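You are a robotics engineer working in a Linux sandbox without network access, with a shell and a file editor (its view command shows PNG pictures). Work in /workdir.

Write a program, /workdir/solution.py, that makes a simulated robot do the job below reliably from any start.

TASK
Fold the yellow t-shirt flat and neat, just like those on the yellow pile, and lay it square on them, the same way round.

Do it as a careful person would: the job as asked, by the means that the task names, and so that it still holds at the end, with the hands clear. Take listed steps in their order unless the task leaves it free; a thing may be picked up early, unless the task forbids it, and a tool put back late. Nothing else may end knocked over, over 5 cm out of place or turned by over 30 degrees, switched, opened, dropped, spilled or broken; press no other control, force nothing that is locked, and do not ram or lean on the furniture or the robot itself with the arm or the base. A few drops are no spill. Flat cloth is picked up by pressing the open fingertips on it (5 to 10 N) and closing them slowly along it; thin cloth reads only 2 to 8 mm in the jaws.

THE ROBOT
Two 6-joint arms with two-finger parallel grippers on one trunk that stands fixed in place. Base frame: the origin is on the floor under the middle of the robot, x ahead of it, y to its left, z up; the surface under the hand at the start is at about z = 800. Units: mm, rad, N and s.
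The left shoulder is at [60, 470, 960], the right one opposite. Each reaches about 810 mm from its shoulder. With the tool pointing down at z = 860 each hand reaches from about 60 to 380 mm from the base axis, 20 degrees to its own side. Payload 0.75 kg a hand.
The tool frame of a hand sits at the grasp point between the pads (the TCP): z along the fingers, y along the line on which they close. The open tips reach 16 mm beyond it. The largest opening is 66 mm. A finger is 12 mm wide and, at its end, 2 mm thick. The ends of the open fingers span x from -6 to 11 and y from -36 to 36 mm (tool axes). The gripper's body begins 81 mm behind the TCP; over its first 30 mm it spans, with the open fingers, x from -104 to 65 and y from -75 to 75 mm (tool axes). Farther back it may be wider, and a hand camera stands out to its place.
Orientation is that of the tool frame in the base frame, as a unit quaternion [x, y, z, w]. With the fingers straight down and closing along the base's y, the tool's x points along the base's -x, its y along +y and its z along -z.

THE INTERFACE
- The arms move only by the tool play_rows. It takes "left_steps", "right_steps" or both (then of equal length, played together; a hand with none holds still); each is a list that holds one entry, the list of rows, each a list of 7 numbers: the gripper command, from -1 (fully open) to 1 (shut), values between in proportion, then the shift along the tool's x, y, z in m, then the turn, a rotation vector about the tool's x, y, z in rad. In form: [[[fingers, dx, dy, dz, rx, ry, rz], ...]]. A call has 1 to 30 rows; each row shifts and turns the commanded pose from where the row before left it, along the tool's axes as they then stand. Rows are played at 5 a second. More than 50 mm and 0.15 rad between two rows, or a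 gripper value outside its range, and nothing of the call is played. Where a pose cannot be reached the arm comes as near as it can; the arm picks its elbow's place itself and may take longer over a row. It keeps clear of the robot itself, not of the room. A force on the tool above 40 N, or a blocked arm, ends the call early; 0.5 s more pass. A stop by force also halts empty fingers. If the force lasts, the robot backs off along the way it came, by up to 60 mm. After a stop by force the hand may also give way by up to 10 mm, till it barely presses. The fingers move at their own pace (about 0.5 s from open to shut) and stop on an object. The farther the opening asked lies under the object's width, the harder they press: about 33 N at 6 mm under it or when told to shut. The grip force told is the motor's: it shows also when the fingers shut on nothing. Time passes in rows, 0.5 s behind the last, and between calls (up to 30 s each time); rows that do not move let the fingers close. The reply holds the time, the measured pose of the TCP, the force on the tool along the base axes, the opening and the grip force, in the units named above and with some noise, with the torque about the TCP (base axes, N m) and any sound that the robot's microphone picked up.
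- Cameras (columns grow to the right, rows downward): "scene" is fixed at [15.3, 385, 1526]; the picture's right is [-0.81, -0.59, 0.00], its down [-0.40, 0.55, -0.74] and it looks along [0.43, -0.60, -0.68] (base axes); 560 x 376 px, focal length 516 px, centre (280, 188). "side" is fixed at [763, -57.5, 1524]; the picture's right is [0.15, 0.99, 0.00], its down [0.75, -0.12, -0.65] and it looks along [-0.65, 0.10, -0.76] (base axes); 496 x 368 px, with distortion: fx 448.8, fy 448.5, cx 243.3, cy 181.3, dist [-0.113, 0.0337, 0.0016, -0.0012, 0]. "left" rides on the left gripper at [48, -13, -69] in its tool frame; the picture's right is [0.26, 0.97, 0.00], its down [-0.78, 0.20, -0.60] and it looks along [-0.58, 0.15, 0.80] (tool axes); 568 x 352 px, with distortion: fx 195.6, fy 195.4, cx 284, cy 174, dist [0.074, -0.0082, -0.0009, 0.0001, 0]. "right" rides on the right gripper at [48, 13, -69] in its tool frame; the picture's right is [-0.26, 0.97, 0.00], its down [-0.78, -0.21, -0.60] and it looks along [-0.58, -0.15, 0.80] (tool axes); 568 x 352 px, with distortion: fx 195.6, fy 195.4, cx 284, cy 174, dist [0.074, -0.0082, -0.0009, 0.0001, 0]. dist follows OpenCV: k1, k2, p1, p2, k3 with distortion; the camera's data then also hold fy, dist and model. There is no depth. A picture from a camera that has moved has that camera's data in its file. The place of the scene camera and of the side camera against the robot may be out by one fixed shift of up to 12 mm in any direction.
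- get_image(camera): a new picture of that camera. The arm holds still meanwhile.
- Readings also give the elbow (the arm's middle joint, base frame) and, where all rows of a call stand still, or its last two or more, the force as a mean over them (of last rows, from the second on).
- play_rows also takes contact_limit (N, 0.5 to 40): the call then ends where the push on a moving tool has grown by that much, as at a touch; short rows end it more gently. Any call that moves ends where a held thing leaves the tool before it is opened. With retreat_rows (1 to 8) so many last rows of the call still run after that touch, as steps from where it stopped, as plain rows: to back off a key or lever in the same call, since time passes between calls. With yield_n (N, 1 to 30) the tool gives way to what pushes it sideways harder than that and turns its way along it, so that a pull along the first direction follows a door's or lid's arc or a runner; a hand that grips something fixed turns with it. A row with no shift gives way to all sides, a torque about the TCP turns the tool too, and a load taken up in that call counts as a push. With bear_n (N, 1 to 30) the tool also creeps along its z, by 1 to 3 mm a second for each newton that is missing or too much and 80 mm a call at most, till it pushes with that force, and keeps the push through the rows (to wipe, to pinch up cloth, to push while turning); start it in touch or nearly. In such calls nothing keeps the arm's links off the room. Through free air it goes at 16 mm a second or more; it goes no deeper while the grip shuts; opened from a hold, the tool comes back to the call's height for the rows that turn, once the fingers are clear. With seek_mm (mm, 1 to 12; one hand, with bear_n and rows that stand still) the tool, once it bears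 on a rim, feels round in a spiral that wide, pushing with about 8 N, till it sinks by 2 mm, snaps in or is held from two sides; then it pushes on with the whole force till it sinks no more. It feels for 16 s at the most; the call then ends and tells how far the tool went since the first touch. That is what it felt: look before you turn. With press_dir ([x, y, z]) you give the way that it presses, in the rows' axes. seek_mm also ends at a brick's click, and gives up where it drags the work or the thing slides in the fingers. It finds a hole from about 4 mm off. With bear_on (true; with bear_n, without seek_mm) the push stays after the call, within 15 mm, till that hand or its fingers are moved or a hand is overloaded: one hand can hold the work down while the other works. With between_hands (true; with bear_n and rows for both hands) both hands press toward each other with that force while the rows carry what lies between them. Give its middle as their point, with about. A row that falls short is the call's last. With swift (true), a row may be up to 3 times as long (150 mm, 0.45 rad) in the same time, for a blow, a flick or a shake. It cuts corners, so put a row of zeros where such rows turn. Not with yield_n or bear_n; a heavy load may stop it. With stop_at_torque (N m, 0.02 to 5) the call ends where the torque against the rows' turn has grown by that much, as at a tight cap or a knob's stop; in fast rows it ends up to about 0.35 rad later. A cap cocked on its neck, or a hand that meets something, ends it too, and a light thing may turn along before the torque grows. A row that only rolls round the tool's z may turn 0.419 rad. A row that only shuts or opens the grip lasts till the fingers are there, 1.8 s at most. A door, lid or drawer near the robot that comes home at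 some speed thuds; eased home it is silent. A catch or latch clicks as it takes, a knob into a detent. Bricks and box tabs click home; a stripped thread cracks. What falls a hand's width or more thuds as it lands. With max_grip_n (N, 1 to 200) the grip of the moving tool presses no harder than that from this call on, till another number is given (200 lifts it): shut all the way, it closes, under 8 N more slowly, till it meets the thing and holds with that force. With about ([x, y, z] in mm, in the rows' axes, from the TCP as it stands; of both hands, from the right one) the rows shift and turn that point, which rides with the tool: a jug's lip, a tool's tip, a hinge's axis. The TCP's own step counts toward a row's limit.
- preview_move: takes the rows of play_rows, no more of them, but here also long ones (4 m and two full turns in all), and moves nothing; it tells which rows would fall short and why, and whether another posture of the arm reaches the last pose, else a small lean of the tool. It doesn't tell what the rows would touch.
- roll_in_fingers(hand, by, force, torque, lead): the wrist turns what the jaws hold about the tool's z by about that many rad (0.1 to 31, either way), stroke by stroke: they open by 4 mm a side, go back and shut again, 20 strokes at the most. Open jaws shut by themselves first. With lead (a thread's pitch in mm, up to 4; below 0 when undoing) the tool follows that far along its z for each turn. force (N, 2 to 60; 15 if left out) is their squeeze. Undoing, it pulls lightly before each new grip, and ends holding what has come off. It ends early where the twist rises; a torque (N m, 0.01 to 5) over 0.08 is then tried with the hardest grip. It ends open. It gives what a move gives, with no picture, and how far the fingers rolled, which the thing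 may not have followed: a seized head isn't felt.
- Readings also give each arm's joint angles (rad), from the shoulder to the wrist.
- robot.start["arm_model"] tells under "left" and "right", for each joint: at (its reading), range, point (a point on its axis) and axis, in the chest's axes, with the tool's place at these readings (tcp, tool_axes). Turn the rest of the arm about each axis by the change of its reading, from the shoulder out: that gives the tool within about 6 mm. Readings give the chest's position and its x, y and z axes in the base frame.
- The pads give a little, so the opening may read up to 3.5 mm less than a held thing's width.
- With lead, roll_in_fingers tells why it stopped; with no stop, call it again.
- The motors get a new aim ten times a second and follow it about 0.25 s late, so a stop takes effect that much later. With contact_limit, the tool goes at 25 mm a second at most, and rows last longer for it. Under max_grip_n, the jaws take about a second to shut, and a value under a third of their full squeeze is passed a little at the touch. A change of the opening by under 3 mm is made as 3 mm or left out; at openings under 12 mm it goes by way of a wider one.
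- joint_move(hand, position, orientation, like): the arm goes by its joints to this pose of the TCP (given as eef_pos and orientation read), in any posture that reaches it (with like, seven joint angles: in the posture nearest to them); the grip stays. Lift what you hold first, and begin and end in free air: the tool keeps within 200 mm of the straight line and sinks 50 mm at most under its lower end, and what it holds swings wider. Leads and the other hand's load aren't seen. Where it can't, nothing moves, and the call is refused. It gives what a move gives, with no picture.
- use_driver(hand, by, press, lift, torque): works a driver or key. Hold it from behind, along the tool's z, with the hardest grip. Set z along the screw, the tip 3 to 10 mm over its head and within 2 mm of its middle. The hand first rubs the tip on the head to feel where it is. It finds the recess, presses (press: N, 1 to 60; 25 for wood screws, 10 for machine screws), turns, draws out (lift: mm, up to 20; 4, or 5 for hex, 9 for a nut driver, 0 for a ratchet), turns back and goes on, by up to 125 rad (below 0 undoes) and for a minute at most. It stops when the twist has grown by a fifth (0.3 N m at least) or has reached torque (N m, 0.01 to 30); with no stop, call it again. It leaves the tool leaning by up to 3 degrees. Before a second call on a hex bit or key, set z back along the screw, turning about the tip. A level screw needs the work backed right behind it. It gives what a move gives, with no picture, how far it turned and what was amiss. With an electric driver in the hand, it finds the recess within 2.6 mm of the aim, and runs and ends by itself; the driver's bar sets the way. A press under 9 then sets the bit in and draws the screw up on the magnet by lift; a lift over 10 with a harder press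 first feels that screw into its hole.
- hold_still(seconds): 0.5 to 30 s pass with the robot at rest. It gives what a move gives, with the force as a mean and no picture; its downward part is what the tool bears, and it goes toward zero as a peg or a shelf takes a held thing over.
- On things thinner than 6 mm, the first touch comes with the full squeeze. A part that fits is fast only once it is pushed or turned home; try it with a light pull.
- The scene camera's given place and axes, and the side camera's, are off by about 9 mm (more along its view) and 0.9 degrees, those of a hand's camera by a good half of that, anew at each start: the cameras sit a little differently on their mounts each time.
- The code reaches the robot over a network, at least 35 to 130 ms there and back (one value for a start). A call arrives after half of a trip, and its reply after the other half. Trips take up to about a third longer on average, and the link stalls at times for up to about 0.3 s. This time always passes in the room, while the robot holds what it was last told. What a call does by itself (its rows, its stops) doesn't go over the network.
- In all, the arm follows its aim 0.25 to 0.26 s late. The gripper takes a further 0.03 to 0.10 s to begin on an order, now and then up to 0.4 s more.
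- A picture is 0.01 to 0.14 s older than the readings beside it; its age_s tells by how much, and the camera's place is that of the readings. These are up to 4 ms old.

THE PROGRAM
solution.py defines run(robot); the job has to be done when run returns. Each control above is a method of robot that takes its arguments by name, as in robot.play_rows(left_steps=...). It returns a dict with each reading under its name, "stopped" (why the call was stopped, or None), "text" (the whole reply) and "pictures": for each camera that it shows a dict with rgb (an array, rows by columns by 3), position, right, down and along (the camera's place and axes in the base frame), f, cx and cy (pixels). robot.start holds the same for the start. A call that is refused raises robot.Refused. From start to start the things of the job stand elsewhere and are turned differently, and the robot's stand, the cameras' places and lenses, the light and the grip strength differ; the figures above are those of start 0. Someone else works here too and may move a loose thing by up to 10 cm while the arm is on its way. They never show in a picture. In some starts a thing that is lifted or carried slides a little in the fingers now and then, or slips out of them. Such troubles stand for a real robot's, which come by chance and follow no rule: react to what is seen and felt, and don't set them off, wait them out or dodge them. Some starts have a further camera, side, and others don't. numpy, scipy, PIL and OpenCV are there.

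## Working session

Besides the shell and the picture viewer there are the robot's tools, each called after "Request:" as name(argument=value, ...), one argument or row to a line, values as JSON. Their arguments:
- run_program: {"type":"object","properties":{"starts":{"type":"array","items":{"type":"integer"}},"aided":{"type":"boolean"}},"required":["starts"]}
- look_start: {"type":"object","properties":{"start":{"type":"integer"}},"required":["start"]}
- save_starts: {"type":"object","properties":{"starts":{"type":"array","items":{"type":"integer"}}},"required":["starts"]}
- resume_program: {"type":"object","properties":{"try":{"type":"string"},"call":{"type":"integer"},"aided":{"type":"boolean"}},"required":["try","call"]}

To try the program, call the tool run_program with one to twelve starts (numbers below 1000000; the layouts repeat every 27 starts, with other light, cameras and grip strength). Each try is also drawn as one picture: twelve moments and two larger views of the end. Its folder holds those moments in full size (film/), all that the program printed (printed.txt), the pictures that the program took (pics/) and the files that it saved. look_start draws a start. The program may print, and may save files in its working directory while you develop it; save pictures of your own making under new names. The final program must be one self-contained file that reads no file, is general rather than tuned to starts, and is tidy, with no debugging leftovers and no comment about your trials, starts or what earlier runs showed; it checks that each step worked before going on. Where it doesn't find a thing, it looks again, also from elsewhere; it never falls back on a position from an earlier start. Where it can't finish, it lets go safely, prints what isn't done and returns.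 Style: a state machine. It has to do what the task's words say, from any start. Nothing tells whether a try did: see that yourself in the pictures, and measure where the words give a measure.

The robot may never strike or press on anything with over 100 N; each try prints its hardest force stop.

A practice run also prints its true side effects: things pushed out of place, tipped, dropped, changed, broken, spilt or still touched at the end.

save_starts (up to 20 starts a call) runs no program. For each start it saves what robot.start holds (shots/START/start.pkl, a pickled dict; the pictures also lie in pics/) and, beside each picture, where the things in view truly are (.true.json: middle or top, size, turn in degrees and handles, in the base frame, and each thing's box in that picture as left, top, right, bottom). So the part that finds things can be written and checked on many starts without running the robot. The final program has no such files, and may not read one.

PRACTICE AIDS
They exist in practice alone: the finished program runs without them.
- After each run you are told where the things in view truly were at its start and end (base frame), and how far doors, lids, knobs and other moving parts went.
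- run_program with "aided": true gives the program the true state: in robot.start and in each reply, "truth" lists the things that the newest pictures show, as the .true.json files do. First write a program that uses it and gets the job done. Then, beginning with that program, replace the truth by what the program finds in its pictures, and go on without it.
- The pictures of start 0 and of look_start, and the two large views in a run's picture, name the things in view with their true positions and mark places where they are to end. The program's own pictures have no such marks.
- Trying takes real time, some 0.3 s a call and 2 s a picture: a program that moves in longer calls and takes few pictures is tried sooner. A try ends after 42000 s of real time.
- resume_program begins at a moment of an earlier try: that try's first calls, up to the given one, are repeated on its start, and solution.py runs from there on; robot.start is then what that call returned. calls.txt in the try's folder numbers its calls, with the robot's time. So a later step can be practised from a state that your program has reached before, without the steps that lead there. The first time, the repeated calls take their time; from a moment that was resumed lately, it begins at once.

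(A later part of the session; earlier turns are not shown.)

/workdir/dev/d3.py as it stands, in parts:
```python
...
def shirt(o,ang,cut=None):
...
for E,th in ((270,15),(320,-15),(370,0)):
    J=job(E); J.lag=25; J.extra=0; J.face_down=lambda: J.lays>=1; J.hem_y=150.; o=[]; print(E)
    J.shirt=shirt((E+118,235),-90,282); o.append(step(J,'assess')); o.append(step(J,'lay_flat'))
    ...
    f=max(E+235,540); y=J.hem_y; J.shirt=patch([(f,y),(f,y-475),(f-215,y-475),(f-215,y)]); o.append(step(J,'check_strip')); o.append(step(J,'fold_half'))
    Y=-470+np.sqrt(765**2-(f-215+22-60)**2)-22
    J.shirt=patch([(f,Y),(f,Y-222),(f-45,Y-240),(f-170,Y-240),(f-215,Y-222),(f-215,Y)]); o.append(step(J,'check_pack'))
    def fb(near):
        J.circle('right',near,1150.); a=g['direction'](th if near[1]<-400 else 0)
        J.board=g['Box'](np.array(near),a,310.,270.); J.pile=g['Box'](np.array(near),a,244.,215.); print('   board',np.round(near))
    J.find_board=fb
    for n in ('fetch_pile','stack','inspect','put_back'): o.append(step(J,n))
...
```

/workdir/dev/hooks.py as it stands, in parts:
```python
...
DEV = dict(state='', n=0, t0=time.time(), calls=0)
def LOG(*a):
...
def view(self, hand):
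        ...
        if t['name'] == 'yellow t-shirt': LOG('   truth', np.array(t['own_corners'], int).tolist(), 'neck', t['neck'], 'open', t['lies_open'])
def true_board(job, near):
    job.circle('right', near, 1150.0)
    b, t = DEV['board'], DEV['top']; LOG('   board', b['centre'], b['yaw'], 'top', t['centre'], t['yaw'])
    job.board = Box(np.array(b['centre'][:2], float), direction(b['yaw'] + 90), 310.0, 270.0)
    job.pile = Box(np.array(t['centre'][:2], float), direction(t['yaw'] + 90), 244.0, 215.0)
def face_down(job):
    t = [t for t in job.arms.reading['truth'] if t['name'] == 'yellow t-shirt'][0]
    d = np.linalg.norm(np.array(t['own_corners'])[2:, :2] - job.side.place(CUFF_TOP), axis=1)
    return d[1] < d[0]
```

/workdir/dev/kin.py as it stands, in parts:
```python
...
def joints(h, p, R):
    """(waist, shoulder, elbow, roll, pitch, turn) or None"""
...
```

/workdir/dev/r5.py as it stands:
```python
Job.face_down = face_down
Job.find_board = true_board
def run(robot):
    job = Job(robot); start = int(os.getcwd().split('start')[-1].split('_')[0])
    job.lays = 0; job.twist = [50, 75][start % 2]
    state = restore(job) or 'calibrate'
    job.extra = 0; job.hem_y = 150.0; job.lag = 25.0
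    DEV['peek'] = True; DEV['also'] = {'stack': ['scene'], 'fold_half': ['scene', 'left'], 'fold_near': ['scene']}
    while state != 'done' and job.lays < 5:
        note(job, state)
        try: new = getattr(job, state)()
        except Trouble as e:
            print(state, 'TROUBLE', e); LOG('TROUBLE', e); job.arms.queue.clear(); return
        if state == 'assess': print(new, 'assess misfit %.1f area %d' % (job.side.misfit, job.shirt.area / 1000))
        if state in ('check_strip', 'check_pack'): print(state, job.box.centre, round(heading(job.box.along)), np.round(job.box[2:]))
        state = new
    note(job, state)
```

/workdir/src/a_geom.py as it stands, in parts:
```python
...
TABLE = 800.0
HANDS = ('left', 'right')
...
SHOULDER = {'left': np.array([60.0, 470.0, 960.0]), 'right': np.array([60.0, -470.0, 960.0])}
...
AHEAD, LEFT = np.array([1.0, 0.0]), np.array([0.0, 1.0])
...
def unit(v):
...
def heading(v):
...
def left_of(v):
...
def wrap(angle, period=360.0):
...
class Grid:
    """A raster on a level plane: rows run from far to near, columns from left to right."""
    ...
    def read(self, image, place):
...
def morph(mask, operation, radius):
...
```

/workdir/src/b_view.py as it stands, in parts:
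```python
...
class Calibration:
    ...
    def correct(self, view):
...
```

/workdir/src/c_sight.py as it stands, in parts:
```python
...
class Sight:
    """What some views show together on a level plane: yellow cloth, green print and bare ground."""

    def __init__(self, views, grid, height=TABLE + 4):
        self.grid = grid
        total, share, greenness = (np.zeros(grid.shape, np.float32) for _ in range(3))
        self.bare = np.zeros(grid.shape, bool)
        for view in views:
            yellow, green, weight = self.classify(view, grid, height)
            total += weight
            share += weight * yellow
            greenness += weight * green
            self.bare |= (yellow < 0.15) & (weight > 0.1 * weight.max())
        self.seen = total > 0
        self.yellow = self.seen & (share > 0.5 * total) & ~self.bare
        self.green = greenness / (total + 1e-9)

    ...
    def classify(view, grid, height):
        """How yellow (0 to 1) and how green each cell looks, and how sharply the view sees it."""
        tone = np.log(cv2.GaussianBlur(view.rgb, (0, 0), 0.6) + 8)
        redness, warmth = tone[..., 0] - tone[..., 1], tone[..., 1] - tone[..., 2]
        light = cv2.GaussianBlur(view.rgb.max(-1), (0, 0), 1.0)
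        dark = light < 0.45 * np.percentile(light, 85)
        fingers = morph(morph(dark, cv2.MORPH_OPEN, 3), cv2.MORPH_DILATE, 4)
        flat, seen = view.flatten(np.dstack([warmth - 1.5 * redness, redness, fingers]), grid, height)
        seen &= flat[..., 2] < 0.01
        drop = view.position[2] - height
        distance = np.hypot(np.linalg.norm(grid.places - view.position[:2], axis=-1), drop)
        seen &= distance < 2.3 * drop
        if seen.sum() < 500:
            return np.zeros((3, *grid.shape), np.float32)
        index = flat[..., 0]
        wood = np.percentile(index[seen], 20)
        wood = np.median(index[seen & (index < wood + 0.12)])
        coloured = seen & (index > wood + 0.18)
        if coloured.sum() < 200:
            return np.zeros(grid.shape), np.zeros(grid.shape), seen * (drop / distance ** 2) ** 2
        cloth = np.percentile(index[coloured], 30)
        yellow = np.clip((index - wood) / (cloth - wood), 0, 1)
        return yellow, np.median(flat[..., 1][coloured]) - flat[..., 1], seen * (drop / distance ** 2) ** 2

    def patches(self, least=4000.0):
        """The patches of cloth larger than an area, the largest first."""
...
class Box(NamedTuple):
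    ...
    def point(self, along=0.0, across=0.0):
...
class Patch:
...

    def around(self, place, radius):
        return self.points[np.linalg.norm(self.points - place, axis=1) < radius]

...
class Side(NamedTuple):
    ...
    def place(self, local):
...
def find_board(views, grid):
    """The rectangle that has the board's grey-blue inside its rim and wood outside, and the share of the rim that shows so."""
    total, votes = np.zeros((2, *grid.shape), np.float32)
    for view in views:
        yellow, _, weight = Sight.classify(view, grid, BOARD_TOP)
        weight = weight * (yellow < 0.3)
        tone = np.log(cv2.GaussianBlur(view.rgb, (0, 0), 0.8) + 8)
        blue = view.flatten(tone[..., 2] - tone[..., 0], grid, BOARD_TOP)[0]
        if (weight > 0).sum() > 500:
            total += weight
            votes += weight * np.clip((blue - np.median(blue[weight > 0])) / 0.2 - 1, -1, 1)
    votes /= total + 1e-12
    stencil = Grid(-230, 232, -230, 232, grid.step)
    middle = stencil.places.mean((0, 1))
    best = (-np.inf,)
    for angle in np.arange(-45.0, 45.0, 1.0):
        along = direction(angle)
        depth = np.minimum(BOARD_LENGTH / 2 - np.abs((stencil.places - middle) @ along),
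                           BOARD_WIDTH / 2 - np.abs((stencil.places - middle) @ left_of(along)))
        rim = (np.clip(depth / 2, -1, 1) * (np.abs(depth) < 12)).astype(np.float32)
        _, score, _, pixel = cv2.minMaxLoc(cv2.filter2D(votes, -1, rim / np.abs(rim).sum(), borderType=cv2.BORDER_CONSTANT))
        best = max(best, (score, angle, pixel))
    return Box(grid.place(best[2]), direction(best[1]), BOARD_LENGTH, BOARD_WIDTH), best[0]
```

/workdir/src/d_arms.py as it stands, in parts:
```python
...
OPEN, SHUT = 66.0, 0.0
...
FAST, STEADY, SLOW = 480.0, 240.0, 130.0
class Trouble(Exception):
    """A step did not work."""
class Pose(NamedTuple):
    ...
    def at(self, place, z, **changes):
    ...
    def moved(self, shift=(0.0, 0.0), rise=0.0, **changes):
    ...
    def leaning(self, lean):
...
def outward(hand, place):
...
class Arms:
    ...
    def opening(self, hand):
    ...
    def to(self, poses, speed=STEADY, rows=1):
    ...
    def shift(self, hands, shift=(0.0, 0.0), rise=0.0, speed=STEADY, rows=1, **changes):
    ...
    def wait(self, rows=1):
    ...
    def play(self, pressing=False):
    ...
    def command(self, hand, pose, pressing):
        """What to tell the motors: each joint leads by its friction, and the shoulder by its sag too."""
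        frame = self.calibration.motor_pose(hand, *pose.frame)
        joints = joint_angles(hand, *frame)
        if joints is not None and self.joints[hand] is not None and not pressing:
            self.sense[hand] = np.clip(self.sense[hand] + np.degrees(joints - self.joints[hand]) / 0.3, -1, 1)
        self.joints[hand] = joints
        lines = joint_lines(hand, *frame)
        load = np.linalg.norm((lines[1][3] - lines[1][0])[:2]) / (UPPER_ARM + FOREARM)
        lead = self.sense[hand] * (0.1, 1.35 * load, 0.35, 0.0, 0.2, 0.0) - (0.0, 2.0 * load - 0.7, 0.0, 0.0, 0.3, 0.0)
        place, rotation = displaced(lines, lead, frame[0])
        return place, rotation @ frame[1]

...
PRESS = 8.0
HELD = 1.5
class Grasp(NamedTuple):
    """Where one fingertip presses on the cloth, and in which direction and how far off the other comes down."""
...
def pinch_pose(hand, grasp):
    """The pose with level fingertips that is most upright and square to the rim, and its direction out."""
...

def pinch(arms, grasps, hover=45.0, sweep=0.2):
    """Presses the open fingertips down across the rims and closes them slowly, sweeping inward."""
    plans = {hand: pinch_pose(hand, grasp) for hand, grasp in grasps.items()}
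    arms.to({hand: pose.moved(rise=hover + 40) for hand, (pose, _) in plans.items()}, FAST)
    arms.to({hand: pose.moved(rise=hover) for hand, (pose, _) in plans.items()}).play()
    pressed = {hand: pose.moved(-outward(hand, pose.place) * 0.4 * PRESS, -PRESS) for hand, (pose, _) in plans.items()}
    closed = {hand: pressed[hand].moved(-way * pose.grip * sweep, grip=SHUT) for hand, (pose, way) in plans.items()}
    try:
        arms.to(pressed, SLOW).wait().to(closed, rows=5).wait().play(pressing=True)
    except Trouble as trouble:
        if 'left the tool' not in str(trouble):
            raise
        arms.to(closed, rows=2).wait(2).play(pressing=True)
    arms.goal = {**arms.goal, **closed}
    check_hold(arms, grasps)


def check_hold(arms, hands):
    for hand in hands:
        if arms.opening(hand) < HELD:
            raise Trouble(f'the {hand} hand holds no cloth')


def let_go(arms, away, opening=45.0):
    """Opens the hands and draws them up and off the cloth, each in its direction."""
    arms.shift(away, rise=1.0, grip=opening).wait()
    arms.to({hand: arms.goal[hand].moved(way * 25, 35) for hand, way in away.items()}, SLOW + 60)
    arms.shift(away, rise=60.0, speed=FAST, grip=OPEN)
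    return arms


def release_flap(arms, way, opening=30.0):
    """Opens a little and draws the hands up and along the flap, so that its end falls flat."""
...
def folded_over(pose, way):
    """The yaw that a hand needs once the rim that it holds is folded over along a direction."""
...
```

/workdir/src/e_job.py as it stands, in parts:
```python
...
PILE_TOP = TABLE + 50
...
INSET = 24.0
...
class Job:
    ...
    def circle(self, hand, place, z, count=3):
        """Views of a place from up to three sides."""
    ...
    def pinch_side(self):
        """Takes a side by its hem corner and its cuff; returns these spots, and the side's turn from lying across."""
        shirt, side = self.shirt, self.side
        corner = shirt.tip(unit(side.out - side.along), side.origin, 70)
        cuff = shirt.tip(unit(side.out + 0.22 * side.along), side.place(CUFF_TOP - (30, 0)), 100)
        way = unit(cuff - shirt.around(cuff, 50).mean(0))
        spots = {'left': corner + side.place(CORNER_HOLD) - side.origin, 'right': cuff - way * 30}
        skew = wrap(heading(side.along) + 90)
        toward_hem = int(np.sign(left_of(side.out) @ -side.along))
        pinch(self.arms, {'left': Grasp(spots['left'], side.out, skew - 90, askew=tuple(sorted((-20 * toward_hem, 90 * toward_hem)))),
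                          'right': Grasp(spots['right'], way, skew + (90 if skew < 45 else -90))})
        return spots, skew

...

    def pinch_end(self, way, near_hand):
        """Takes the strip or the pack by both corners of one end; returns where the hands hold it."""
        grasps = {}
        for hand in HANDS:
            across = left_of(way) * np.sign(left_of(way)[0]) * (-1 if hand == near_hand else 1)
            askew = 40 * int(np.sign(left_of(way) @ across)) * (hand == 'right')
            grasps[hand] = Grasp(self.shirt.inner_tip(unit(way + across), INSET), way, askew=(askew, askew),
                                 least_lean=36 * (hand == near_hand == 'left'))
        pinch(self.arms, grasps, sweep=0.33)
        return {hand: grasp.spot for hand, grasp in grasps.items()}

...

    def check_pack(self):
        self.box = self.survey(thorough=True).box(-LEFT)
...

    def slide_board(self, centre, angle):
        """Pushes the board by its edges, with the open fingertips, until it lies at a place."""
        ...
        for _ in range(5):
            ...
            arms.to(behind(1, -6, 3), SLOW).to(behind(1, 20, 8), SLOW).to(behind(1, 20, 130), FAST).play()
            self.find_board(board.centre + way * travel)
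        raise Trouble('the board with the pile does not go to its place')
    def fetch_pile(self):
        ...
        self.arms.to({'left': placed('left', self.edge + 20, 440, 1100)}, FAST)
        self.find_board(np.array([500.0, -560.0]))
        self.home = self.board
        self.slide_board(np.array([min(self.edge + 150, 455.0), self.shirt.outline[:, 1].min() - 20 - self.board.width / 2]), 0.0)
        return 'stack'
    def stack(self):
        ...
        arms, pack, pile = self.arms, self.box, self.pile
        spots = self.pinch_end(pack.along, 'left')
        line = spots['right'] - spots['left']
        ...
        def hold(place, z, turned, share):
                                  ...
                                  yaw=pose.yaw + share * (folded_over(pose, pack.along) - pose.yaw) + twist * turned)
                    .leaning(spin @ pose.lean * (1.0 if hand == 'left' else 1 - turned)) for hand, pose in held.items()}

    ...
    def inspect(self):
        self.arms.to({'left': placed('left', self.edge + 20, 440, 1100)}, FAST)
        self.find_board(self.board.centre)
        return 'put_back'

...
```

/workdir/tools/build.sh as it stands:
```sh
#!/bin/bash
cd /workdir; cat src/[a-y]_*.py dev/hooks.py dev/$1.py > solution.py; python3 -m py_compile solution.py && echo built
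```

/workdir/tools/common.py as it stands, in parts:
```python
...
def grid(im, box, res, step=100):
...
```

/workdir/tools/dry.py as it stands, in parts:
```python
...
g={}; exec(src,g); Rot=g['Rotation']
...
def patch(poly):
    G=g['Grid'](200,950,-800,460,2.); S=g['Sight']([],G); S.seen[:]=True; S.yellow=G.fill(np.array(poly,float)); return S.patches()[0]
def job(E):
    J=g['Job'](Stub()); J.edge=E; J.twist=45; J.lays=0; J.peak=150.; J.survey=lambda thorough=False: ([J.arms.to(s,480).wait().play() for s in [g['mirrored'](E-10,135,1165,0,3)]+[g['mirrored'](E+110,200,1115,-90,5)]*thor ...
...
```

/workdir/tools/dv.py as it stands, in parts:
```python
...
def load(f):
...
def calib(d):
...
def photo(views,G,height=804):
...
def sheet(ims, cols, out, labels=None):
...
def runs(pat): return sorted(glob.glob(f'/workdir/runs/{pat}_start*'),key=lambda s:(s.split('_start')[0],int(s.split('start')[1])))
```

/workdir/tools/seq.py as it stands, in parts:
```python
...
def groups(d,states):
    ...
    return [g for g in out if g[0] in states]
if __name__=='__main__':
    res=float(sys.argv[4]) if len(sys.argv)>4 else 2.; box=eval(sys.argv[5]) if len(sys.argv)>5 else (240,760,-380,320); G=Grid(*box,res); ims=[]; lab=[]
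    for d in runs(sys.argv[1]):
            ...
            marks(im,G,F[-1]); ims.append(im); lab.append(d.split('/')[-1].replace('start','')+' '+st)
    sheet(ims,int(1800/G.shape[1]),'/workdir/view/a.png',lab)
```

```bash
cd /workdir && export OMP_NUM_THREADS=1 && python3 - <<'E'
s=open('src/c_sight.py').read()
s=s.replace('''"""What some views show together on a level plane: yellow cloth, green print and bare ground."""''','''"""What some views show together on a level plane: yellow cloth, the ink of its print and bare ground."""''')
s=s.replace("total, share, greenness = (np.zeros(grid.shape, np.float32) for _ in range(3))","total, share, inked = np.zeros((3, *grid.shape), np.float32)")
s=s.replace("yellow, green, weight = self.classify","yellow, ink, weight = self.classify").replace("greenness += weight * green","inked += weight * ink").replace("self.green = greenness / (total + 1e-9)","self.ink = inked / (total + 1e-12)")
s=s.replace('''"""How yellow (0 to 1) and how green each cell looks, and how sharply the view sees it."""''','''"""How yellow (0 to 1) each cell looks, how much darker than a fold's warm shade, and how sharply the view sees it."""''')
s=s.replace("np.dstack([warmth - 1.5 * redness, redness, fingers])","np.dstack([warmth - 1.5 * redness, tone @ (-1.0, 0.4, 0.27), fingers])")
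s=s.replace("return yellow, np.median(flat[..., 1][coloured]) - flat[..., 1], seen","return yellow, flat[..., 1] - np.median(flat[..., 1][coloured]), seen")
s=s.replace('''    def around(self, place, radius):''','''    def print_near(self, place, within):
        """The darkest spot of ink near a place, and how much it stands out from the cloth round it."""
        inner = (morph(self.mask, cv2.MORPH_ERODE, 4) & self.sight.seen).astype(np.float32)
        ink = np.clip(self.sight.ink, -0.1, 0.2) * inner
        spot, wide = (cv2.GaussianBlur(ink, (0, 0), s / self.grid.step) / (cv2.GaussianBlur(inner, (0, 0), s / self.grid.step) + 0.1)
                      for s in (11.0, 40.0))
        near = np.linalg.norm(self.grid.places - place, axis=-1) < within
        _, strength, _, pixel = cv2.minMaxLoc((spot - wide) * near)
        return self.grid.place(pixel), strength

    def around(self, place, radius):''')
open('src/c_sight.py','w').write(s)
E
cat > /tmp/t.py <<'E'
exec(open('/workdir/tools/seq.py').read().split("if __name__=='__main__':\n    res=float(sys.argv[4])")[0])
ims=[];lab=[]
G=Grid(260,800,-940,-240,2.); o=[]
for d in runs('010')+runs('008'):
    C=calib(d); v=C.correct(load(glob.glob(d+'/v012_*.pkl')[0])); p=Sight([v],G,850).patches()[0]
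    o.append(round(p.print_near(p.centre,60)[1],3))
print(o)
G=Grid(240,800,-400,360,2.)
for d in runs('010')+runs('013'):
    C=calib(d)
    for st,F in groups(d,['assess']):
        V=[C.correct(load(f)) for f in F]; p=Sight(V,G).patches()[0]; ps=p.print_near(p.centre,500); im=photo(V,G); dot(im,G,ps[0])
        im2=np.dstack([np.clip(128+p.sight.ink*p.mask*900,0,255).astype(np.uint8)]*3)
        ims+= [np.vstack([im,im2])]; lab.append(d.split('/')[-1].replace('start','')+' %.3f'%ps[1])
sheet([cv2.resize(i,None,fx=.6,fy=.6,interpolation=cv2.INTER_AREA) for i in ims],8,'/workdir/view/a.png',lab)
E
python3 /tmp/t.py
```

```text
[0.07, 0.058, 0.045, 0.082, 0.066, 0.067, 0.065, 0.07, 0.076, 0.034, 0.07, 0.049, 0.069, 0.074, 0.069, 0.071]
```

View /workdir/view/a.png

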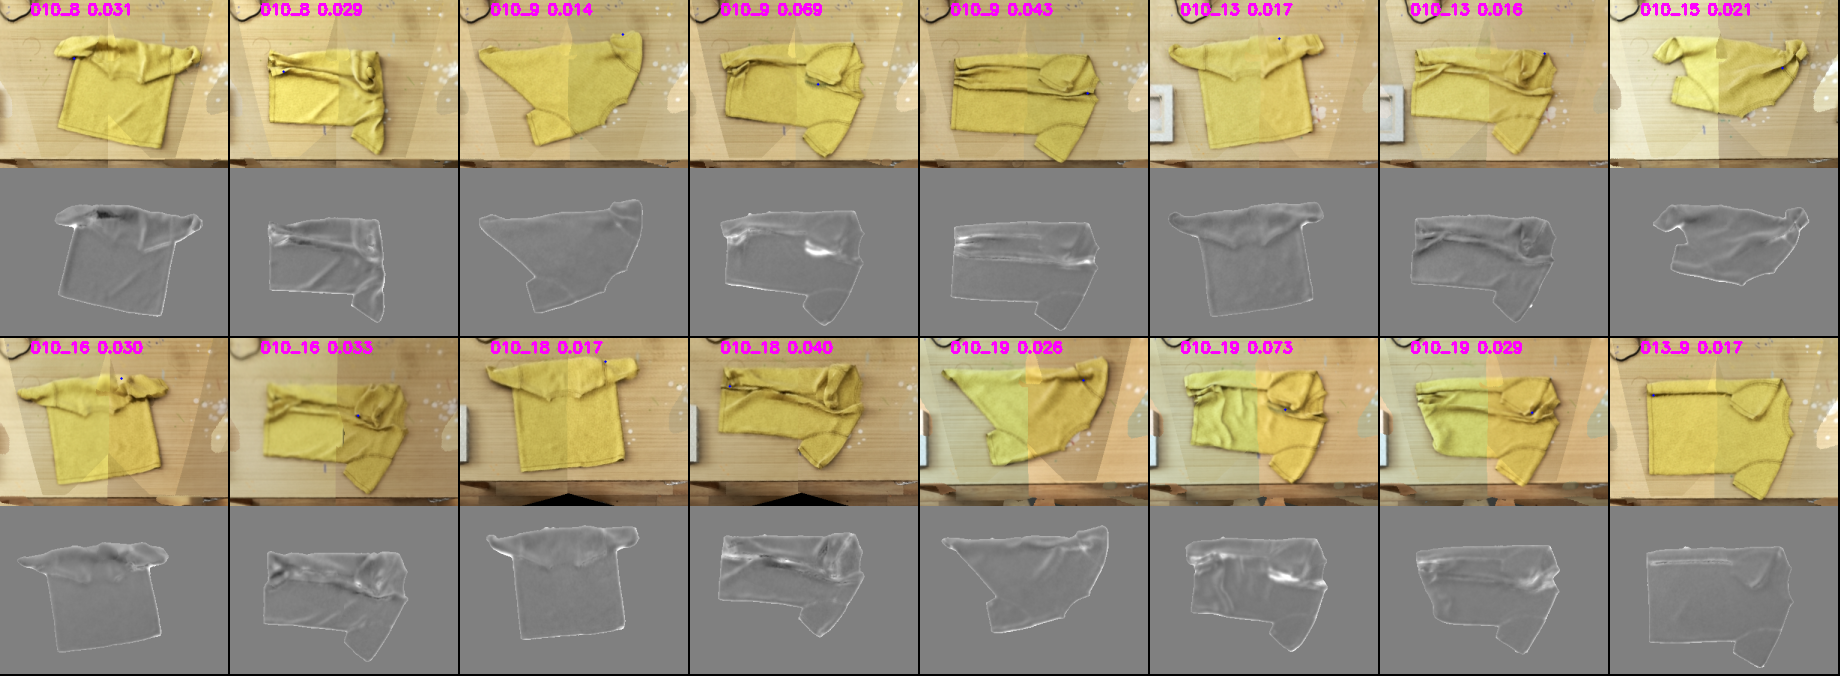

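```bash
cd /workdir && export OMP_NUM_THREADS=1 && python3 - <<'E'
s=open('src/d_arms.py').read()
s=s.replace('''        if joints is not None and self.joints[hand] is not None and not pressing:
''','''        if pressing:
            self.sense[hand][1:3] = np.minimum(self.sense[hand][1:3] + 1, 1)
        elif joints is not None and self.joints[hand] is not None:
''')
a=s.index('def pinch(arms'); b=s.index('def check_hold')
s=s[:a]+'''def pinch(arms, grasps, hover=45.0, sweep=0.2):
    """Presses the open fingertips down across the rims and closes them slowly, sweeping inward.

    A hand that stays empty tries again a little deeper. Returns the spots that the hands hold.
    """
    spots = {}
    for attempt in range(3):
        plans = {hand: pinch_pose(hand, grasp) for hand, grasp in grasps.items()}
        if attempt:
            arms.shift(grasps, rise=40.0, grip=30.0)
        else:
            arms.to({hand: pose.moved(rise=hover + 40) for hand, (pose, _) in plans.items()}, FAST)
        arms.to({hand: pose.moved(rise=hover) for hand, (pose, _) in plans.items()}).play()
        pressed = {hand: pose.moved(-outward(hand, pose.place) * 0.4 * PRESS, -PRESS) for hand, (pose, _) in plans.items()}
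        closed = {hand: pressed[hand].moved(-way * pose.grip * sweep, grip=SHUT) for hand, (pose, way) in plans.items()}
        try:
            arms.to(pressed, SLOW).wait().to(closed, rows=5).wait().play(pressing=True)
        except Trouble as trouble:
            if 'left the tool' not in str(trouble):
                raise
            arms.to(closed, rows=2).wait(2).play(pressing=True)
        spots.update({hand: grasp.spot for hand, grasp in grasps.items()})
        grasps = {hand: grasp._replace(spot=grasp.spot - grasp.way * 7, span=min(grasp.span + 10, OPEN))
                  for hand, grasp in grasps.items() if arms.opening(hand) < HELD}
        if not grasps:
            return spots
    raise Trouble('the fingers catch no cloth')


'''+s[b:]
open('src/d_arms.py','w').write(s)

s=open('src/c_sight.py').read()
s=s.replace("for angle in np.arange(-45.0, 45.0, 1.0):","for angle in np.arange(-45.0, 45.0, 1.5):").replace("Grid(-230, 232, -230, 232, grid.step)","Grid(-220, 222, -220, 222, grid.step)")
s=s.replace('''    def print_near(self''','''    def end(self, way, place):
        """Where the cloth ends along a direction, on the line through a place."""
        line = self.points[np.abs((self.points - place) @ left_of(way)) < 6]
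        return place + way * ((line - place) @ way).max(initial=0.0)

    def print_near(self''')
open('src/c_sight.py','w').write(s)

s=open('src/e_job.py').read()
a=s.index('    def pinch_end('); b=s.index('    def check_pack')
s=s[:a]+'''    def pinch_end(self, way, near_hand, depth):
        """Takes the strip or the pack by both corners of one end; returns where the hands hold it."""
        box, grasps = self.box, {}
        for hand in HANDS:
            across = left_of(way) * np.sign(left_of(way)[0]) * (-1 if hand == near_hand else 1)
            inside = box.centre + way * (box.length / 2 - 40)
            rim = self.shirt.end(way, self.shirt.end(across, inside) - across * INSET)
            askew = 40 * int(np.sign(left_of(way) @ across)) * (hand == 'right')
            grasps[hand] = Grasp(rim - way * depth, way, span=depth + 26, askew=tuple(sorted((askew // 2, askew))),
                                 least_lean=self.least * (hand == near_hand == 'left'))
        return pinch(self.arms, grasps, sweep=0.33)

    def fold_half(self):
        """Lifts the hem by its corners, which draws the strip to the left, and lays it on the shoulders."""
        arms, strip = self.arms, self.box
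        spots = self.pinch_end(-strip.along, 'right', INSET)
        middle = (spots['left'] + spots['right']) / 2
        span = np.linalg.norm(spots['left'] - spots['right']) + 3
        xs = {'left': middle[0] + span / 2, 'right': middle[0] - span / 2}
        skew = wrap(heading(spots['left'] - spots['right']))
        held = {hand: arms.goal[hand]._replace(yaw=arms.goal[hand].yaw - skew) for hand in HANDS}
        top = SHOULDER['right'][1] + np.sqrt(765.0 ** 2 - (xs['right'] - SHOULDER['right'][0]) ** 2)

        def hold(y, height, share):
            return {hand: pose.at((xs[hand], y), TABLE + height, yaw=pose.yaw + share * (folded_over(pose, LEFT) - pose.yaw))
                    for hand, pose in held.items()}

        arms.shift(HANDS, rise=40.0)
        arms.to(hold((middle[1] + top) / 2, 155, 0.3)).to(hold(top, 285, 0.5)).wait().play()
        check_hold(arms, HANDS)
        for back, height, share in ((25, 228, 0.5), (100, 175, 0.6), (160, 125, 0.8)):
            arms.to(hold(top - back, height, share), STEADY - 40)
        arms.wait().play()
        check_hold(arms, HANDS)
        expected = top - 290
        grid = Grid(xs['right'] - 40, xs['left'] + 40, expected - 100, top - 190, 2.0)
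        seen = Sight([arms.view(hand) for hand in HANDS], grid).patches(1500.0)
        collar = seen[0].outline[:, 1].min() if seen else expected
        LOG('   collar', collar, 'expected', expected)
        arms.to(hold(collar + 80, 75, 0.9), SLOW + 40).to(hold(collar + 40, 34, 1.0), SLOW).wait().play()
        check_hold(arms, HANDS)
        release_flap(arms, -LEFT).play()
        return 'check_pack'

'''+s[b:]
s=s.replace('''    def slide_board(self''','''    def find_pile(self, near, top=PILE_TOP - 6):
        """Finds the board and the outline of what lies on it, looking from farther up where it has to."""
        for height in (1150.0, 1240.0):
            views = self.circle('right', near, height)
            grid = Grid(self.edge - 70, 820, near[1] - 330, near[1] + 330, 2.0)
            self.board, match = find_board(views, grid)
            LOG('   board', self.board.centre, heading(self.board.along), match, DEV.get('board', {}).get('centre'), DEV.get('board', {}).get('yaw'))
            if match > 0.35:
                patches = Sight(views, grid, top).patches()
                if patches:
                    return min(patches, key=lambda patch: np.linalg.norm(patch.centre - self.board.centre))
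        raise Trouble('the pile is not in view')

    def slide_board(self''')
s=s.replace("self.find_board(board.centre + way * travel)","self.pile = self.find_pile(board.centre + way * travel).box(self.board.along)")
s=s.replace("self.find_board(np.array([500.0, -560.0]))","self.pile = self.find_pile(np.array([500.0, -560.0])).box(self.board.along)")
s=s.replace("np.array([min(self.edge + 150, 455.0), self.shirt.outline[:, 1].min() - 20 - self.board.width / 2])","np.array([self.edge + 130, self.shirt.outline[:, 1].min() - 28 - self.board.width / 2])")
s=s.replace("spots = self.pinch_end(pack.along, 'left')","spots = self.pinch_end(pack.along, 'left', INSET + 6)")
s=s.replace('''        self.find_board(self.board.centre)
        return 'put_back\'''','''        self.shirt = self.find_pile(self.board.centre, PILE_TOP + 15)
        self.box = self.shirt.box(self.board.along)
        return 'put_back\'''')
s=s.replace('''        pinch(self.arms, {'left': Grasp(spots['left'], side.out''','''        spots = pinch(self.arms, {'left': Grasp(spots['left'], side.out''').replace('''                          'right': Grasp(spots['right'], way, skew''','''                                  'right': Grasp(spots['right'], way, skew''')
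open('src/e_job.py','w').write(s)

s=open('dev/hooks.py').read()
a=s.index('def true_board'); b=s.index('def face_down')
s=s[:a]+s[b:]
s=s.replace("Job.find_board = true_board\n","")
open('dev/hooks.py','w').write(s)
s=open('dev/r5.py').read()
s=s.replace("job.lag = 25.0","job.lag = 25.0; job.least = 27").replace("('check_strip', 'check_pack')","('check_strip', 'check_pack', 'inspect')").replace("'fold_half': ['scene', 'left'], ","")
s=s.replace("        state = new\n","        if state == 'fetch_pile': print('pile', job.pile.centre, heading(job.pile.along), job.pile[2:])\n        state = new\n")
open('dev/r5.py','w').write(s)
s=open('dev/d3.py').read()
s=s.replace("J.lag=25;","J.lag=25; J.least=27;")
s=s.replace('''    def fb(near):''','''    def fb(near,top=0):''').replace("; print('   board',np.round(near))","; print('   board',np.round(near)); b=J.board; return patch([b.point(u*122,v*107) for u,v in ((1,1),(1,-1),(-1,-1),(-1,1))])").replace("J.find_board=fb","J.find_pile=fb")
s=s.replace("Y=-470+np.sqrt(765**2-(f-215+22-60)**2)-22","Y=-470+np.sqrt(765**2-(f-215+22-60)**2)-50")
open('dev/d3.py','w').write(s)
s=open('tools/dry.py').read()
s=s.replace("def job(E):","_S=g['Sight']; g['Sight']=lambda v,G,h=0: _S([],G)\ndef job(E):")
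open('tools/dry.py','w').write(s)
E
tools/build.sh r5 && python3 tools/dry.py dev/d3.py; sed -n '/== fold_half/,/== inspect/p' /tmp/dry/log.txt | head -75 | cut -c1-70
```

```text
built
== fold_half
  #15 rows=7 t=35.6 dt=2.0 wall=0
      l [517, 152, 845, 0, 0, 0] err=[ 0.6  0.8 -2.8] F=[ 0. -7.  0.] 
      r [331, 146, 848, 40, 21, 17] err=[-1.2  0.8 -2.5] F=[0. 7. 0.] 
  #16 rows=10 t=38.2 dt=2.6 wall=0
      l [515, 138, 792, 0, 0, 0] err=[ 0.4  0.9 -2.7] F=[ 0. -7.  0.] 
      r [340, 131, 795, 40, 21, 17] err=[-1.4  0.4 -2.6] F=[0. 7. 0.] 
  #17 rows=10 t=40.8 dt=2.6 wall=0
      l [519, 240, 1070, 0, 2, -1] err=[1.5 0.3 0.3] F=[ 0. -7.  0.] o
      r [345, 240, 1070, 0, 37, 58] err=[-1.5  1.8  3.4] F=[0. 7. 0.] 
  #18 rows=14 t=44.2 dt=3.4 wall=0
      l [519, 21, 838, 0, 10, -10] err=[-0.5 -1.  -2.4] F=[ 0. -7.  0.
      r [345, 21, 838, -40, 21, 17] err=[ 2.   2.8 17.7] F=[0. 7. 0.] 
  #19 rows=5 t=45.8 dt=1.6 wall=0
      l [519, -9, 926, 0, 17, -17] err=[-0.6 -1.  26.6] F=[ 0. -7.  0.
      r [345, -9, 926, -40, 21, 17] err=[ 2.1  2.  19.4] F=[0. 7. 0.] 
== check_pack
  #20 rows=5 t=47.4 dt=1.6 wall=0
      l [260, 135, 1165, 0, 2, -3] err=[-2.8  3.3 11.2] F=[ 0. -7.  0.
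      r [260, -135, 1165, 0, 2, 3] err=[ 1.6  1.3 -0.3] F=[0. 7. 0.] o
  #21 rows=7 t=49.4 dt=2.0 wall=0
      l [380, 200, 1115, -90, 4, -3] err=[ 1.8 -0.6 -3.7] F=[ 0. -7.  
      r [380, -200, 1115, 90, 4, 3] err=[ 1.8  0.6 -3.7] F=[0. 7. 0.] 
== fetch_pile
  #22 rows=13 t=52.6 dt=3.2 wall=0
      l [290, 440, 1100, 0, 0, 0] err=[-2.   0.7  0.5] F=[ 0. -7.  0.]
      r [390, -560, 1150, 0, 0, 0] err=[ 1.9 -1.1 -0.3] F=[0. 7. 0.] o
  #23 rows=7 t=54.6 dt=2.0 wall=0
      r [510, -635, 1150, 90, 9, -3] err=[ 1.  -1.3 -0.1] F=[0. 7. 0.]
  #24 rows=12 t=57.6 dt=3.0 wall=0
      r [510, -525, 1150, -80, 4, 0] err=[ 1.5  0.6 -0.2] F=[0. 7. 0.]
  #25 rows=28 t=63.8 dt=6.2 wall=1
      r [422, -329, 806, -90, 0, 0] err=[2.9 0.4 8.5] F=[0. 7. 0.] ope
  #26 rows=3 t=65.0 dt=1.2 wall=1
      r [422, -342, 930, -90, 0, 0] err=[ 3.   0.3 11.3] F=[0. 7. 0.] 
  #27 rows=7 t=67.0 dt=2.0 wall=1
      r [310, -179, 1150, 0, 0, 0] err=[ 0.7  1.9 -0.3] F=[0. 7. 0.] o
  #28 rows=7 t=69.0 dt=2.0 wall=1
      r [430, -254, 1150, 90, 2, 1] err=[ 1.8  0.2 -0.2] F=[0. 7. 0.] 
  #29 rows=12 t=72.0 dt=3.0 wall=1
      r [430, -144, 1150, -80, 9, 8] err=[1.1 2.1 0.2] F=[0. 7. 0.] op
== stack
  #30 rows=9 t=74.4 dt=2.4 wall=1
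      l [348, -14, 849, 0, 36, 0] err=[-1.6 -0.3 -3.4] F=[ 0. -7.  0.]
      r [532, -8, 847, 40, 16, 13] err=[-0.7  1.  -2.5] F=[0. 7. 0.] o
  #31 rows=10 t=77.0 dt=2.6 wall=1
      l [347, 5, 796, 0, 36, 0] err=[-1.9  0.1 -3.5] F=[ 0. -7.  0.] o
      r [519, 2, 794, 40, 16, 13] err=[-0.9  0.8 -2.5] F=[0. 7. 0.] op
  #32 rows=27 t=83.0 dt=6.0 wall=1
      l [280, -94, 1090, -90, 0, -36] err=[ 2.1 -1.4 -0.3] F=[ 0. -7. 
      r [280, -264, 1090, -90, 0, 0] err=[-1.8 -2.4  3.2] F=[0. 7. 0.]
  #33 rows=13 t=86.2 dt=3.2 wall=1
      l [503, -94, 882, -90, 6, -44] err=[ 1.7  0.9 -2.5] F=[ 0. -7.  
      r [503, -264, 882, -130, 0, 0] err=[3.6 0.7 0.3] F=[0. 7. 0.] op
  #34 rows=5 t=87.8 dt=1.6 wall=1
      l [533, -94, 970, -90, 14, -53] err=[ 1.1  1.5 30.4] F=[ 0. -7. 
      r [533, -264, 970, -130, 0, 0] err=[ 1.1 -0.5 21.3] F=[0. 7. 0.]
== inspect
== fold_half
  #57 rows=7 t=36.0 dt=2.0 wall=1
      l [531, 152, 845, 0, 0, 0] err=[ 0.7  0.8 -2.7] F=[ 0. -7.  0.] 
      r [347, 146, 848, 40, 23, 19] err=[-1.3  0.8 -2.5] F=[0. 7. 0.] 
  #58 rows=10 t=38.6 dt=2.6 wall=1
      l [529, 138, 792, 0, 0, 0] err=[ 0.5  0.9 -2.6] F=[ 0. -7.  0.] 
      r [356, 131, 795, 40, 23, 19] err=[-1.5  0.4 -2.6] F=[0. 7. 0.] 
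  #59 rows=10 t=41.2 dt=2.6 wall=1
      l [533, 233, 1070, 0, 5, -3] err=[-0.5  1.3 10.5] F=[ 0. -7.  0.
      r [361, 233, 1070, 0, 39, 56] err=[-1.5  1.8  3.4] F=[0. 7. 0.] 
  #60 rows=13 t=44.4 dt=3.2 wall=1
      l [533, 14, 838, 0, 13, -12] err=[-0.3 -1.3 -1.8] F=[ 0. -7.  0.
      r [361, 14, 838, -40, 23, 19] err=[ 1.9  2.7 17.4] F=[0. 7. 0.] 
  #61 rows=5 t=46.0 dt=1.6 wall=1
      l [533, -16, 926, 0, 20, -20] err=[-0.2 -1.5 27.5] F=[ 0. -7.  0
      r [361, -16, 926, -40, 23, 19] err=[ 2.1  2.  19.2] F=[0. 7. 0.]
== check_packTraceback (most recent call last):
  File "/workdir/tools/dry.py", line 4, in <module>
    g={}; exec(src,g); Rot=g['Rotation']
          ~~~~^^^^^^^
  File "<string>", line 1199, in <module>
NameError: name 'true_board' is not defined
```

```bash
cd /workdir && export OMP_NUM_THREADS=1 && sed -i '/Job.find_board = true_board/d' dev/hooks.py && tools/build.sh r5 && python3 tools/dry.py dev/d3.py; sed -n '/== fold_half/,/== inspect/p' /tmp/dry/log.txt | head -50 | cut -c1-50
```

```text
built
== fold_half
  #15 rows=7 t=35.6 dt=2.0 wall=0
      l [517, 152, 845, 0, 0, 0] err=[ 0.6  0.8 -2
      r [331, 146, 848, 40, 21, 17] err=[-1.2  0.8
  #16 rows=10 t=38.2 dt=2.6 wall=0
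      l [515, 138, 792, 0, 0, 0] err=[ 0.4  0.9 -2
      r [340, 131, 795, 40, 21, 17] err=[-1.4  0.4
  #17 rows=10 t=40.8 dt=2.6 wall=0
      l [519, 240, 1070, 0, 2, -1] err=[1.5 0.3 0.
      r [345, 240, 1070, 0, 37, 58] err=[-1.5  1.8
  #18 rows=14 t=44.2 dt=3.4 wall=0
      l [519, 21, 838, 0, 10, -10] err=[-0.5 -1.  
      r [345, 21, 838, -40, 21, 17] err=[ 2.   2.8
  #19 rows=5 t=45.8 dt=1.6 wall=0
      l [519, -9, 926, 0, 17, -17] err=[-0.6 -1.  
      r [345, -9, 926, -40, 21, 17] err=[ 2.1  2. 
== check_pack
  #20 rows=5 t=47.4 dt=1.6 wall=0
      l [260, 135, 1165, 0, 2, -3] err=[-2.8  3.3 
      r [260, -135, 1165, 0, 2, 3] err=[ 1.6  1.3 
  #21 rows=7 t=49.4 dt=2.0 wall=0
      l [380, 200, 1115, -90, 4, -3] err=[ 1.8 -0.
      r [380, -200, 1115, 90, 4, 3] err=[ 1.8  0.6
== fetch_pile
  #22 rows=13 t=52.6 dt=3.2 wall=0
      l [290, 440, 1100, 0, 0, 0] err=[-2.   0.7  
      r [390, -560, 1150, 0, 0, 0] err=[ 1.9 -1.1 
  #23 rows=7 t=54.6 dt=2.0 wall=0
      r [510, -635, 1150, 90, 9, -3] err=[ 1.  -1.
  #24 rows=12 t=57.6 dt=3.0 wall=0
      r [510, -525, 1150, -80, 4, 0] err=[ 1.5  0.
  #25 rows=28 t=63.8 dt=6.2 wall=1
      r [422, -329, 806, -90, 0, 0] err=[2.9 0.4 8
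  #26 rows=3 t=65.0 dt=1.2 wall=1
      r [422, -342, 930, -90, 0, 0] err=[ 3.   0.3
  #27 rows=7 t=67.0 dt=2.0 wall=1
      r [310, -179, 1150, 0, 0, 0] err=[ 0.7  1.9 
  #28 rows=7 t=69.0 dt=2.0 wall=1
      r [430, -254, 1150, 90, 2, 1] err=[ 1.8  0.2
  #29 rows=12 t=72.0 dt=3.0 wall=1
      r [430, -144, 1150, -80, 9, 8] err=[1.1 2.1 
== stack
  #30 rows=9 t=74.4 dt=2.4 wall=1
      l [348, -14, 849, 0, 36, 0] err=[-1.6 -0.3 -
      r [532, -8, 847, 40, 16, 13] err=[-0.7  1.  
  #31 rows=10 t=77.0 dt=2.6 wall=1
      l [347, 5, 796, 0, 36, 0] err=[-1.9  0.1 -3.
      r [519, 2, 794, 40, 16, 13] err=[-0.9  0.8 -
  #32 rows=27 t=83.0 dt=6.0 wall=1
      l [280, -94, 1090, -90, 0, -36] err=[ 2.1 -1Traceback (most recent call last):
  File "/workdir/tools/dry.py", line 4, in <module>
    g={}; exec(src,g); Rot=g['Rotation']
          ~~~~^^^^^^^
  File "<string>", line 1199, in <module>
NameError: name 'true_board' is not defined
```

```bash
cd /workdir && grep -n "true_board" -r solution.py dev/ src/ | head; tail -12 dev/hooks.py
```

```text
solution.py:1199:Job.find_board = true_board
dev/r5.py:2:Job.find_board = true_board
    job.arms.calibration.errors = D['errors']; job.arms.aim = D['aim']; job.arms.goal = {h: Pose(*p) for h, p in D['goal'].items()}
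    job.arms.sense = D.get('sense', job.arms.sense)
    DEV['calls'], DEV['n'] = D['calls'], D['n']
    return D['state']
def note(job, state):
    DEV['state'] = state; save(job, state); LOG('==', state, 'call', DEV['calls'], 't', job.arms.reading['time_s'])
    for t in job.arms.reading.get('truth', []):
        if t['name'] == 'yellow t-shirt': LOG('   truth', np.array(t['own_corners'], int).tolist(), 'neck', t['neck'], 'open', t['lies_open'])
def face_down(job):
    t = [t for t in job.arms.reading['truth'] if t['name'] == 'yellow t-shirt'][0]
    d = np.linalg.norm(np.array(t['own_corners'])[2:, :2] - job.side.place(CUFF_TOP), axis=1)
    return d[1] < d[0]
```

```bash
cd /workdir && export OMP_NUM_THREADS=1 && sed -i '/Job.find_board = true_board/d' dev/r5.py && tools/build.sh r5 && python3 tools/dry.py dev/d3.py && sed -n '/== fold_half/,/== inspect/p' /tmp/dry/log.txt | head -52 | grep -v '#' | cut -c1-46
```

```text
built
270
   board [ 500. -560.]
   board [ 400. -215.]
   !! close 7 row 11 of 27 stack
   board [ 400. -215.]
   board [ 500. -560.]
['assess 1', 'lay_flat 15', 'assess 2', 'fold_near 11', 'check_strip 4', 'fold_half 13', 'check_pack 4', 'fetch_pile 22', 'stack 16', 'inspect 9', 'put_back 14'] 111.0
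320
   board [ 500. -560.]
   board [ 450. -221.]
   !! close 9 row 10 of 27 stack
   board [ 450. -221.]
   board [ 500. -560.]
['assess 1', 'lay_flat 15', 'assess 2', 'fold_near 11', 'check_strip 4', 'fold_half 13', 'check_pack 4', 'fetch_pile 23', 'stack 16', 'inspect 9', 'put_back 13'] 112.2
370
   TROUBLE lay_flat the right hand cannot reach [ 818. -148.  945.]
   !! margin right [ 585. -198. 1204.] -1.0 assess
   board [ 500. -560.]
   board [ 500. -243.]
   !! close 21 row 4 of 28 stack
   TROUBLE stack the left hand cannot reach [ 555. -158.  905.]
   board [ 500. -243.]
   board [ 500. -560.]
['assess 1', 'lay_flat 8', 'assess 2', 'fold_near 11', 'check_strip 4', 'fold_half 14', 'check_pack 4', 'fetch_pile 21', 'stack 11', 'inspect 9', 'put_back 13'] 97.6
== fold_half
      l [516, 151, 845, 0, 0, 0] err=[ 0.6  0.
      r [336, 148, 848, 30, 29, 17] err=[-1.4 
      l [513, 136, 792, 0, 0, 0] err=[ 0.4  0.
      r [342, 130, 795, 30, 29, 17] err=[-1.7 
      l [518, 239, 1085, 0, 5, -3] err=[-2.5  
      r [346, 239, 1085, 0, 45, 57] err=[-1.9 
      l [518, 79, 925, 0, 6, -5] err=[ 1.5 -2.
      r [346, 79, 925, -18, 29, 17] err=[ 1.  
   collar -50.674440048858855 expected -50.674
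      l [518, -11, 834, 0, 14, -14] err=[-0.3 
      r [346, -11, 834, -30, 29, 17] err=[ 1.2
      l [518, -41, 922, 0, 20, -22] err=[ 0.2 
      r [346, -41, 922, -30, 29, 17] err=[ 2. 
== check_pack
      l [260, 135, 1165, 0, 2, -3] err=[-2.8  
      r [260, -135, 1165, 0, 2, 3] err=[ 1.6  
      l [380, 200, 1115, -90, 4, -3] err=[ 1.8
      r [380, -200, 1115, 90, 4, 3] err=[ 1.8 
== fetch_pile
      l [290, 440, 1100, 0, 0, 0] err=[-2.   0
      r [390, -560, 1150, 0, 0, 0] err=[ 1.9 -
      r [510, -635, 1150, 90, 9, -3] err=[ 1. 
      r [510, -525, 1150, -80, 4, 0] err=[ 1.5
      r [412, -378, 808, -90, 0, 0] err=[ 2.4 
      r [412, -378, 930, -90, 0, 0] err=[ 3.  
      r [290, -215, 1150, 0, 0, 0] err=[ 1.   
      r [410, -290, 1150, 90, 0, 0] err=[ 2.  
      r [410, -180, 1150, -80, 3, 3] err=[ 0.6
== stack
      l [348, -44, 848, 0, 27, 0] err=[-1.2 -0
      r [526, -40, 846, 20, 11, 4] err=[ 0.3  
      l [346, -23, 795, 0, 27, 0] err=[-1.6 -0
      r [517, -25, 793, 20, 13, 5] err=[-0.7  
```

```bash
cd /workdir && export OMP_NUM_THREADS=1 && python3 - <<'E'
s=open('src/e_job.py').read()
s=s.replace("askew=tuple(sorted((askew // 2, askew)))","askew=tuple(sorted((0, askew)))")
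s=s.replace(".leaning(spin @ pose.lean * (1.0 if hand == 'left' else 1 - turned))",".leaning(spin @ unit(pose.lean) * 40 if hand == 'left' else spin @ pose.lean * (1 - turned))")
open('src/e_job.py','w').write(s)
E
tools/build.sh r5 && python3 tools/dry.py dev/d3.py && sed -n '/== stack/,/== inspect/p' /tmp/dry/log.txt | head -34 | grep -v '#' | cut -c1-46
```

```text
built
270
   board [ 500. -560.]
   board [ 400. -215.]
   !! close 25 row 5 of 7 stack
   !! close 25 row 13 of 28 stack
   board [ 400. -215.]
   board [ 500. -560.]
['assess 1', 'lay_flat 15', 'assess 2', 'fold_near 11', 'check_strip 4', 'fold_half 13', 'check_pack 4', 'fetch_pile 22', 'stack 16', 'inspect 8', 'put_back 14'] 110.8
320
   board [ 500. -560.]
   board [ 450. -221.]
   !! close 18 row 5 of 7 stack
   !! close 21 row 12 of 28 stack
   TROUBLE stack the left hand cannot reach [ 544. -136.  882.]
   board [ 450. -221.]
   board [ 500. -560.]
['assess 1', 'lay_flat 15', 'assess 2', 'fold_near 11', 'check_strip 4', 'fold_half 13', 'check_pack 4', 'fetch_pile 23', 'stack 14', 'inspect 8', 'put_back 13'] 110.2
370
   TROUBLE lay_flat the right hand cannot reach [ 818. -148.  945.]
   !! margin right [ 585. -198. 1204.] -1.0 assess
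   board [ 500. -560.]
   board [ 500. -243.]
   !! close 4 row 5 of 7 stack
   !! close 12 row 8 of 10 stack
   !! close -2 row 4 of 28 stack
   TROUBLE stack the left hand cannot reach [ 555. -158.  905.]
   board [ 500. -243.]
   board [ 500. -560.]
['assess 1', 'lay_flat 8', 'assess 2', 'fold_near 11', 'check_strip 4', 'fold_half 14', 'check_pack 4', 'fetch_pile 21', 'stack 11', 'inspect 8', 'put_back 13'] 97.2
== stack
      l [348, -44, 848, 0, 27, 0] err=[-1.2 -0
      r [516, -42, 846, 0, 12, 0] err=[ 0.1  1
      l [346, -23, 795, 0, 27, 0] err=[-1.6 -0
      r [514, -26, 793, 0, 15, 3] err=[-0.7  0
      l [260, -129, 1088, -91, 0, -40] err=[ 1
      r [260, -301, 1088, -91, 0, 0] err=[-1.5
      l [481, -129, 882, -91, 6, -50] err=[ 1.
      r [481, -301, 882, -91, 0, 0] err=[3.6 0
      l [511, -129, 970, -91, 12, -58] err=[ 0
      r [511, -301, 970, -91, 0, 0] err=[ 1.3 
== inspect
== stack
      l [364, -50, 848, 0, 27, 0] err=[-1.2 -0
      r [530, -50, 847, 0, 15, 0] err=[0.8 2.3
      l [362, -29, 795, 0, 27, 0] err=[-1.5 -0
      r [528, -34, 794, 0, 16, 1] err=[-0.7  0
      l [310, -136, 1089, -90, 1, -42] err=[ 2
      r [310, -306, 1089, -90, 0, 0] err=[-2.1
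      l [532, -136, 882, -90, 20, -65] err=[ 2
      r [532, -306, 882, -90, 0, 0] err=[3.6 0
== inspect
== stack
      l [414, -72, 849, 0, 36, 0] err=[-1.1 -1
```

Request:
resume_program(
  try="runs/013_start9",
  call=91,
  aided=true,
)

```text
start 9: the program ran to its end; ended at 165 s after 32 calls; force stops 0; side effects: shirt board was pushed out of place; picture: runs/014_start9/film.png
truly, at the start (base frame, mm): yellow t-shirt middle [521.0, -68.0, 832.0], its own corners (two of the hem, then the upper outer ends) [[493.0, -14.0, 801.0], [546.0, -58.0, 801.0], [525.0, -174.0, 804.0], [489.0, -100.0, 801.0]], the middle of its top edge [490.0, -87.0, 859.0], 18% lying open
truly, at the end (base frame, mm): yellow t-shirt middle [426.0, 93.0, 812.0], its own corners (two of the hem, then the upper outer ends) [[364.0, 0.0, 811.0], [502.0, -27.0, 813.0], [400.0, 68.0, 808.0], [479.0, 63.0, 812.0]], the middle of its top edge [406.0, -32.0, 802.0], 29% lying open; folded yellow t-shirt middle [406.0, -197.0, 840.0], turned -89.0 degrees; folded yellow t-shirt middle [404.0, -206.0, 819.0], turned -92.0 degrees; shirt board middle [405.0, -204.0, 804.0], turned -91.0 degrees; watercolour middle [870.0, 30.0, 800.0], turned 92.0 degrees
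truly, parts that move: staple gun lever turns from 0 (shut) to 22 (open) degrees: -0 at the start, -0 to -0 on the way, -0 at the end; hair dryer switch turns from -12 (shut) to 12 (open) degrees: -12 at the start, -12 to -12 on the way, -12 at the end
restored /workdir/runs/013_start9/s091_fold_half.pk 0.9
check_pack [427.  81.] -90 [250. 234.]
pile [ 401. -198.] 0.0 (np.float64(230.0), np.float64(210.0))
stack TROUBLE a move fell short
```

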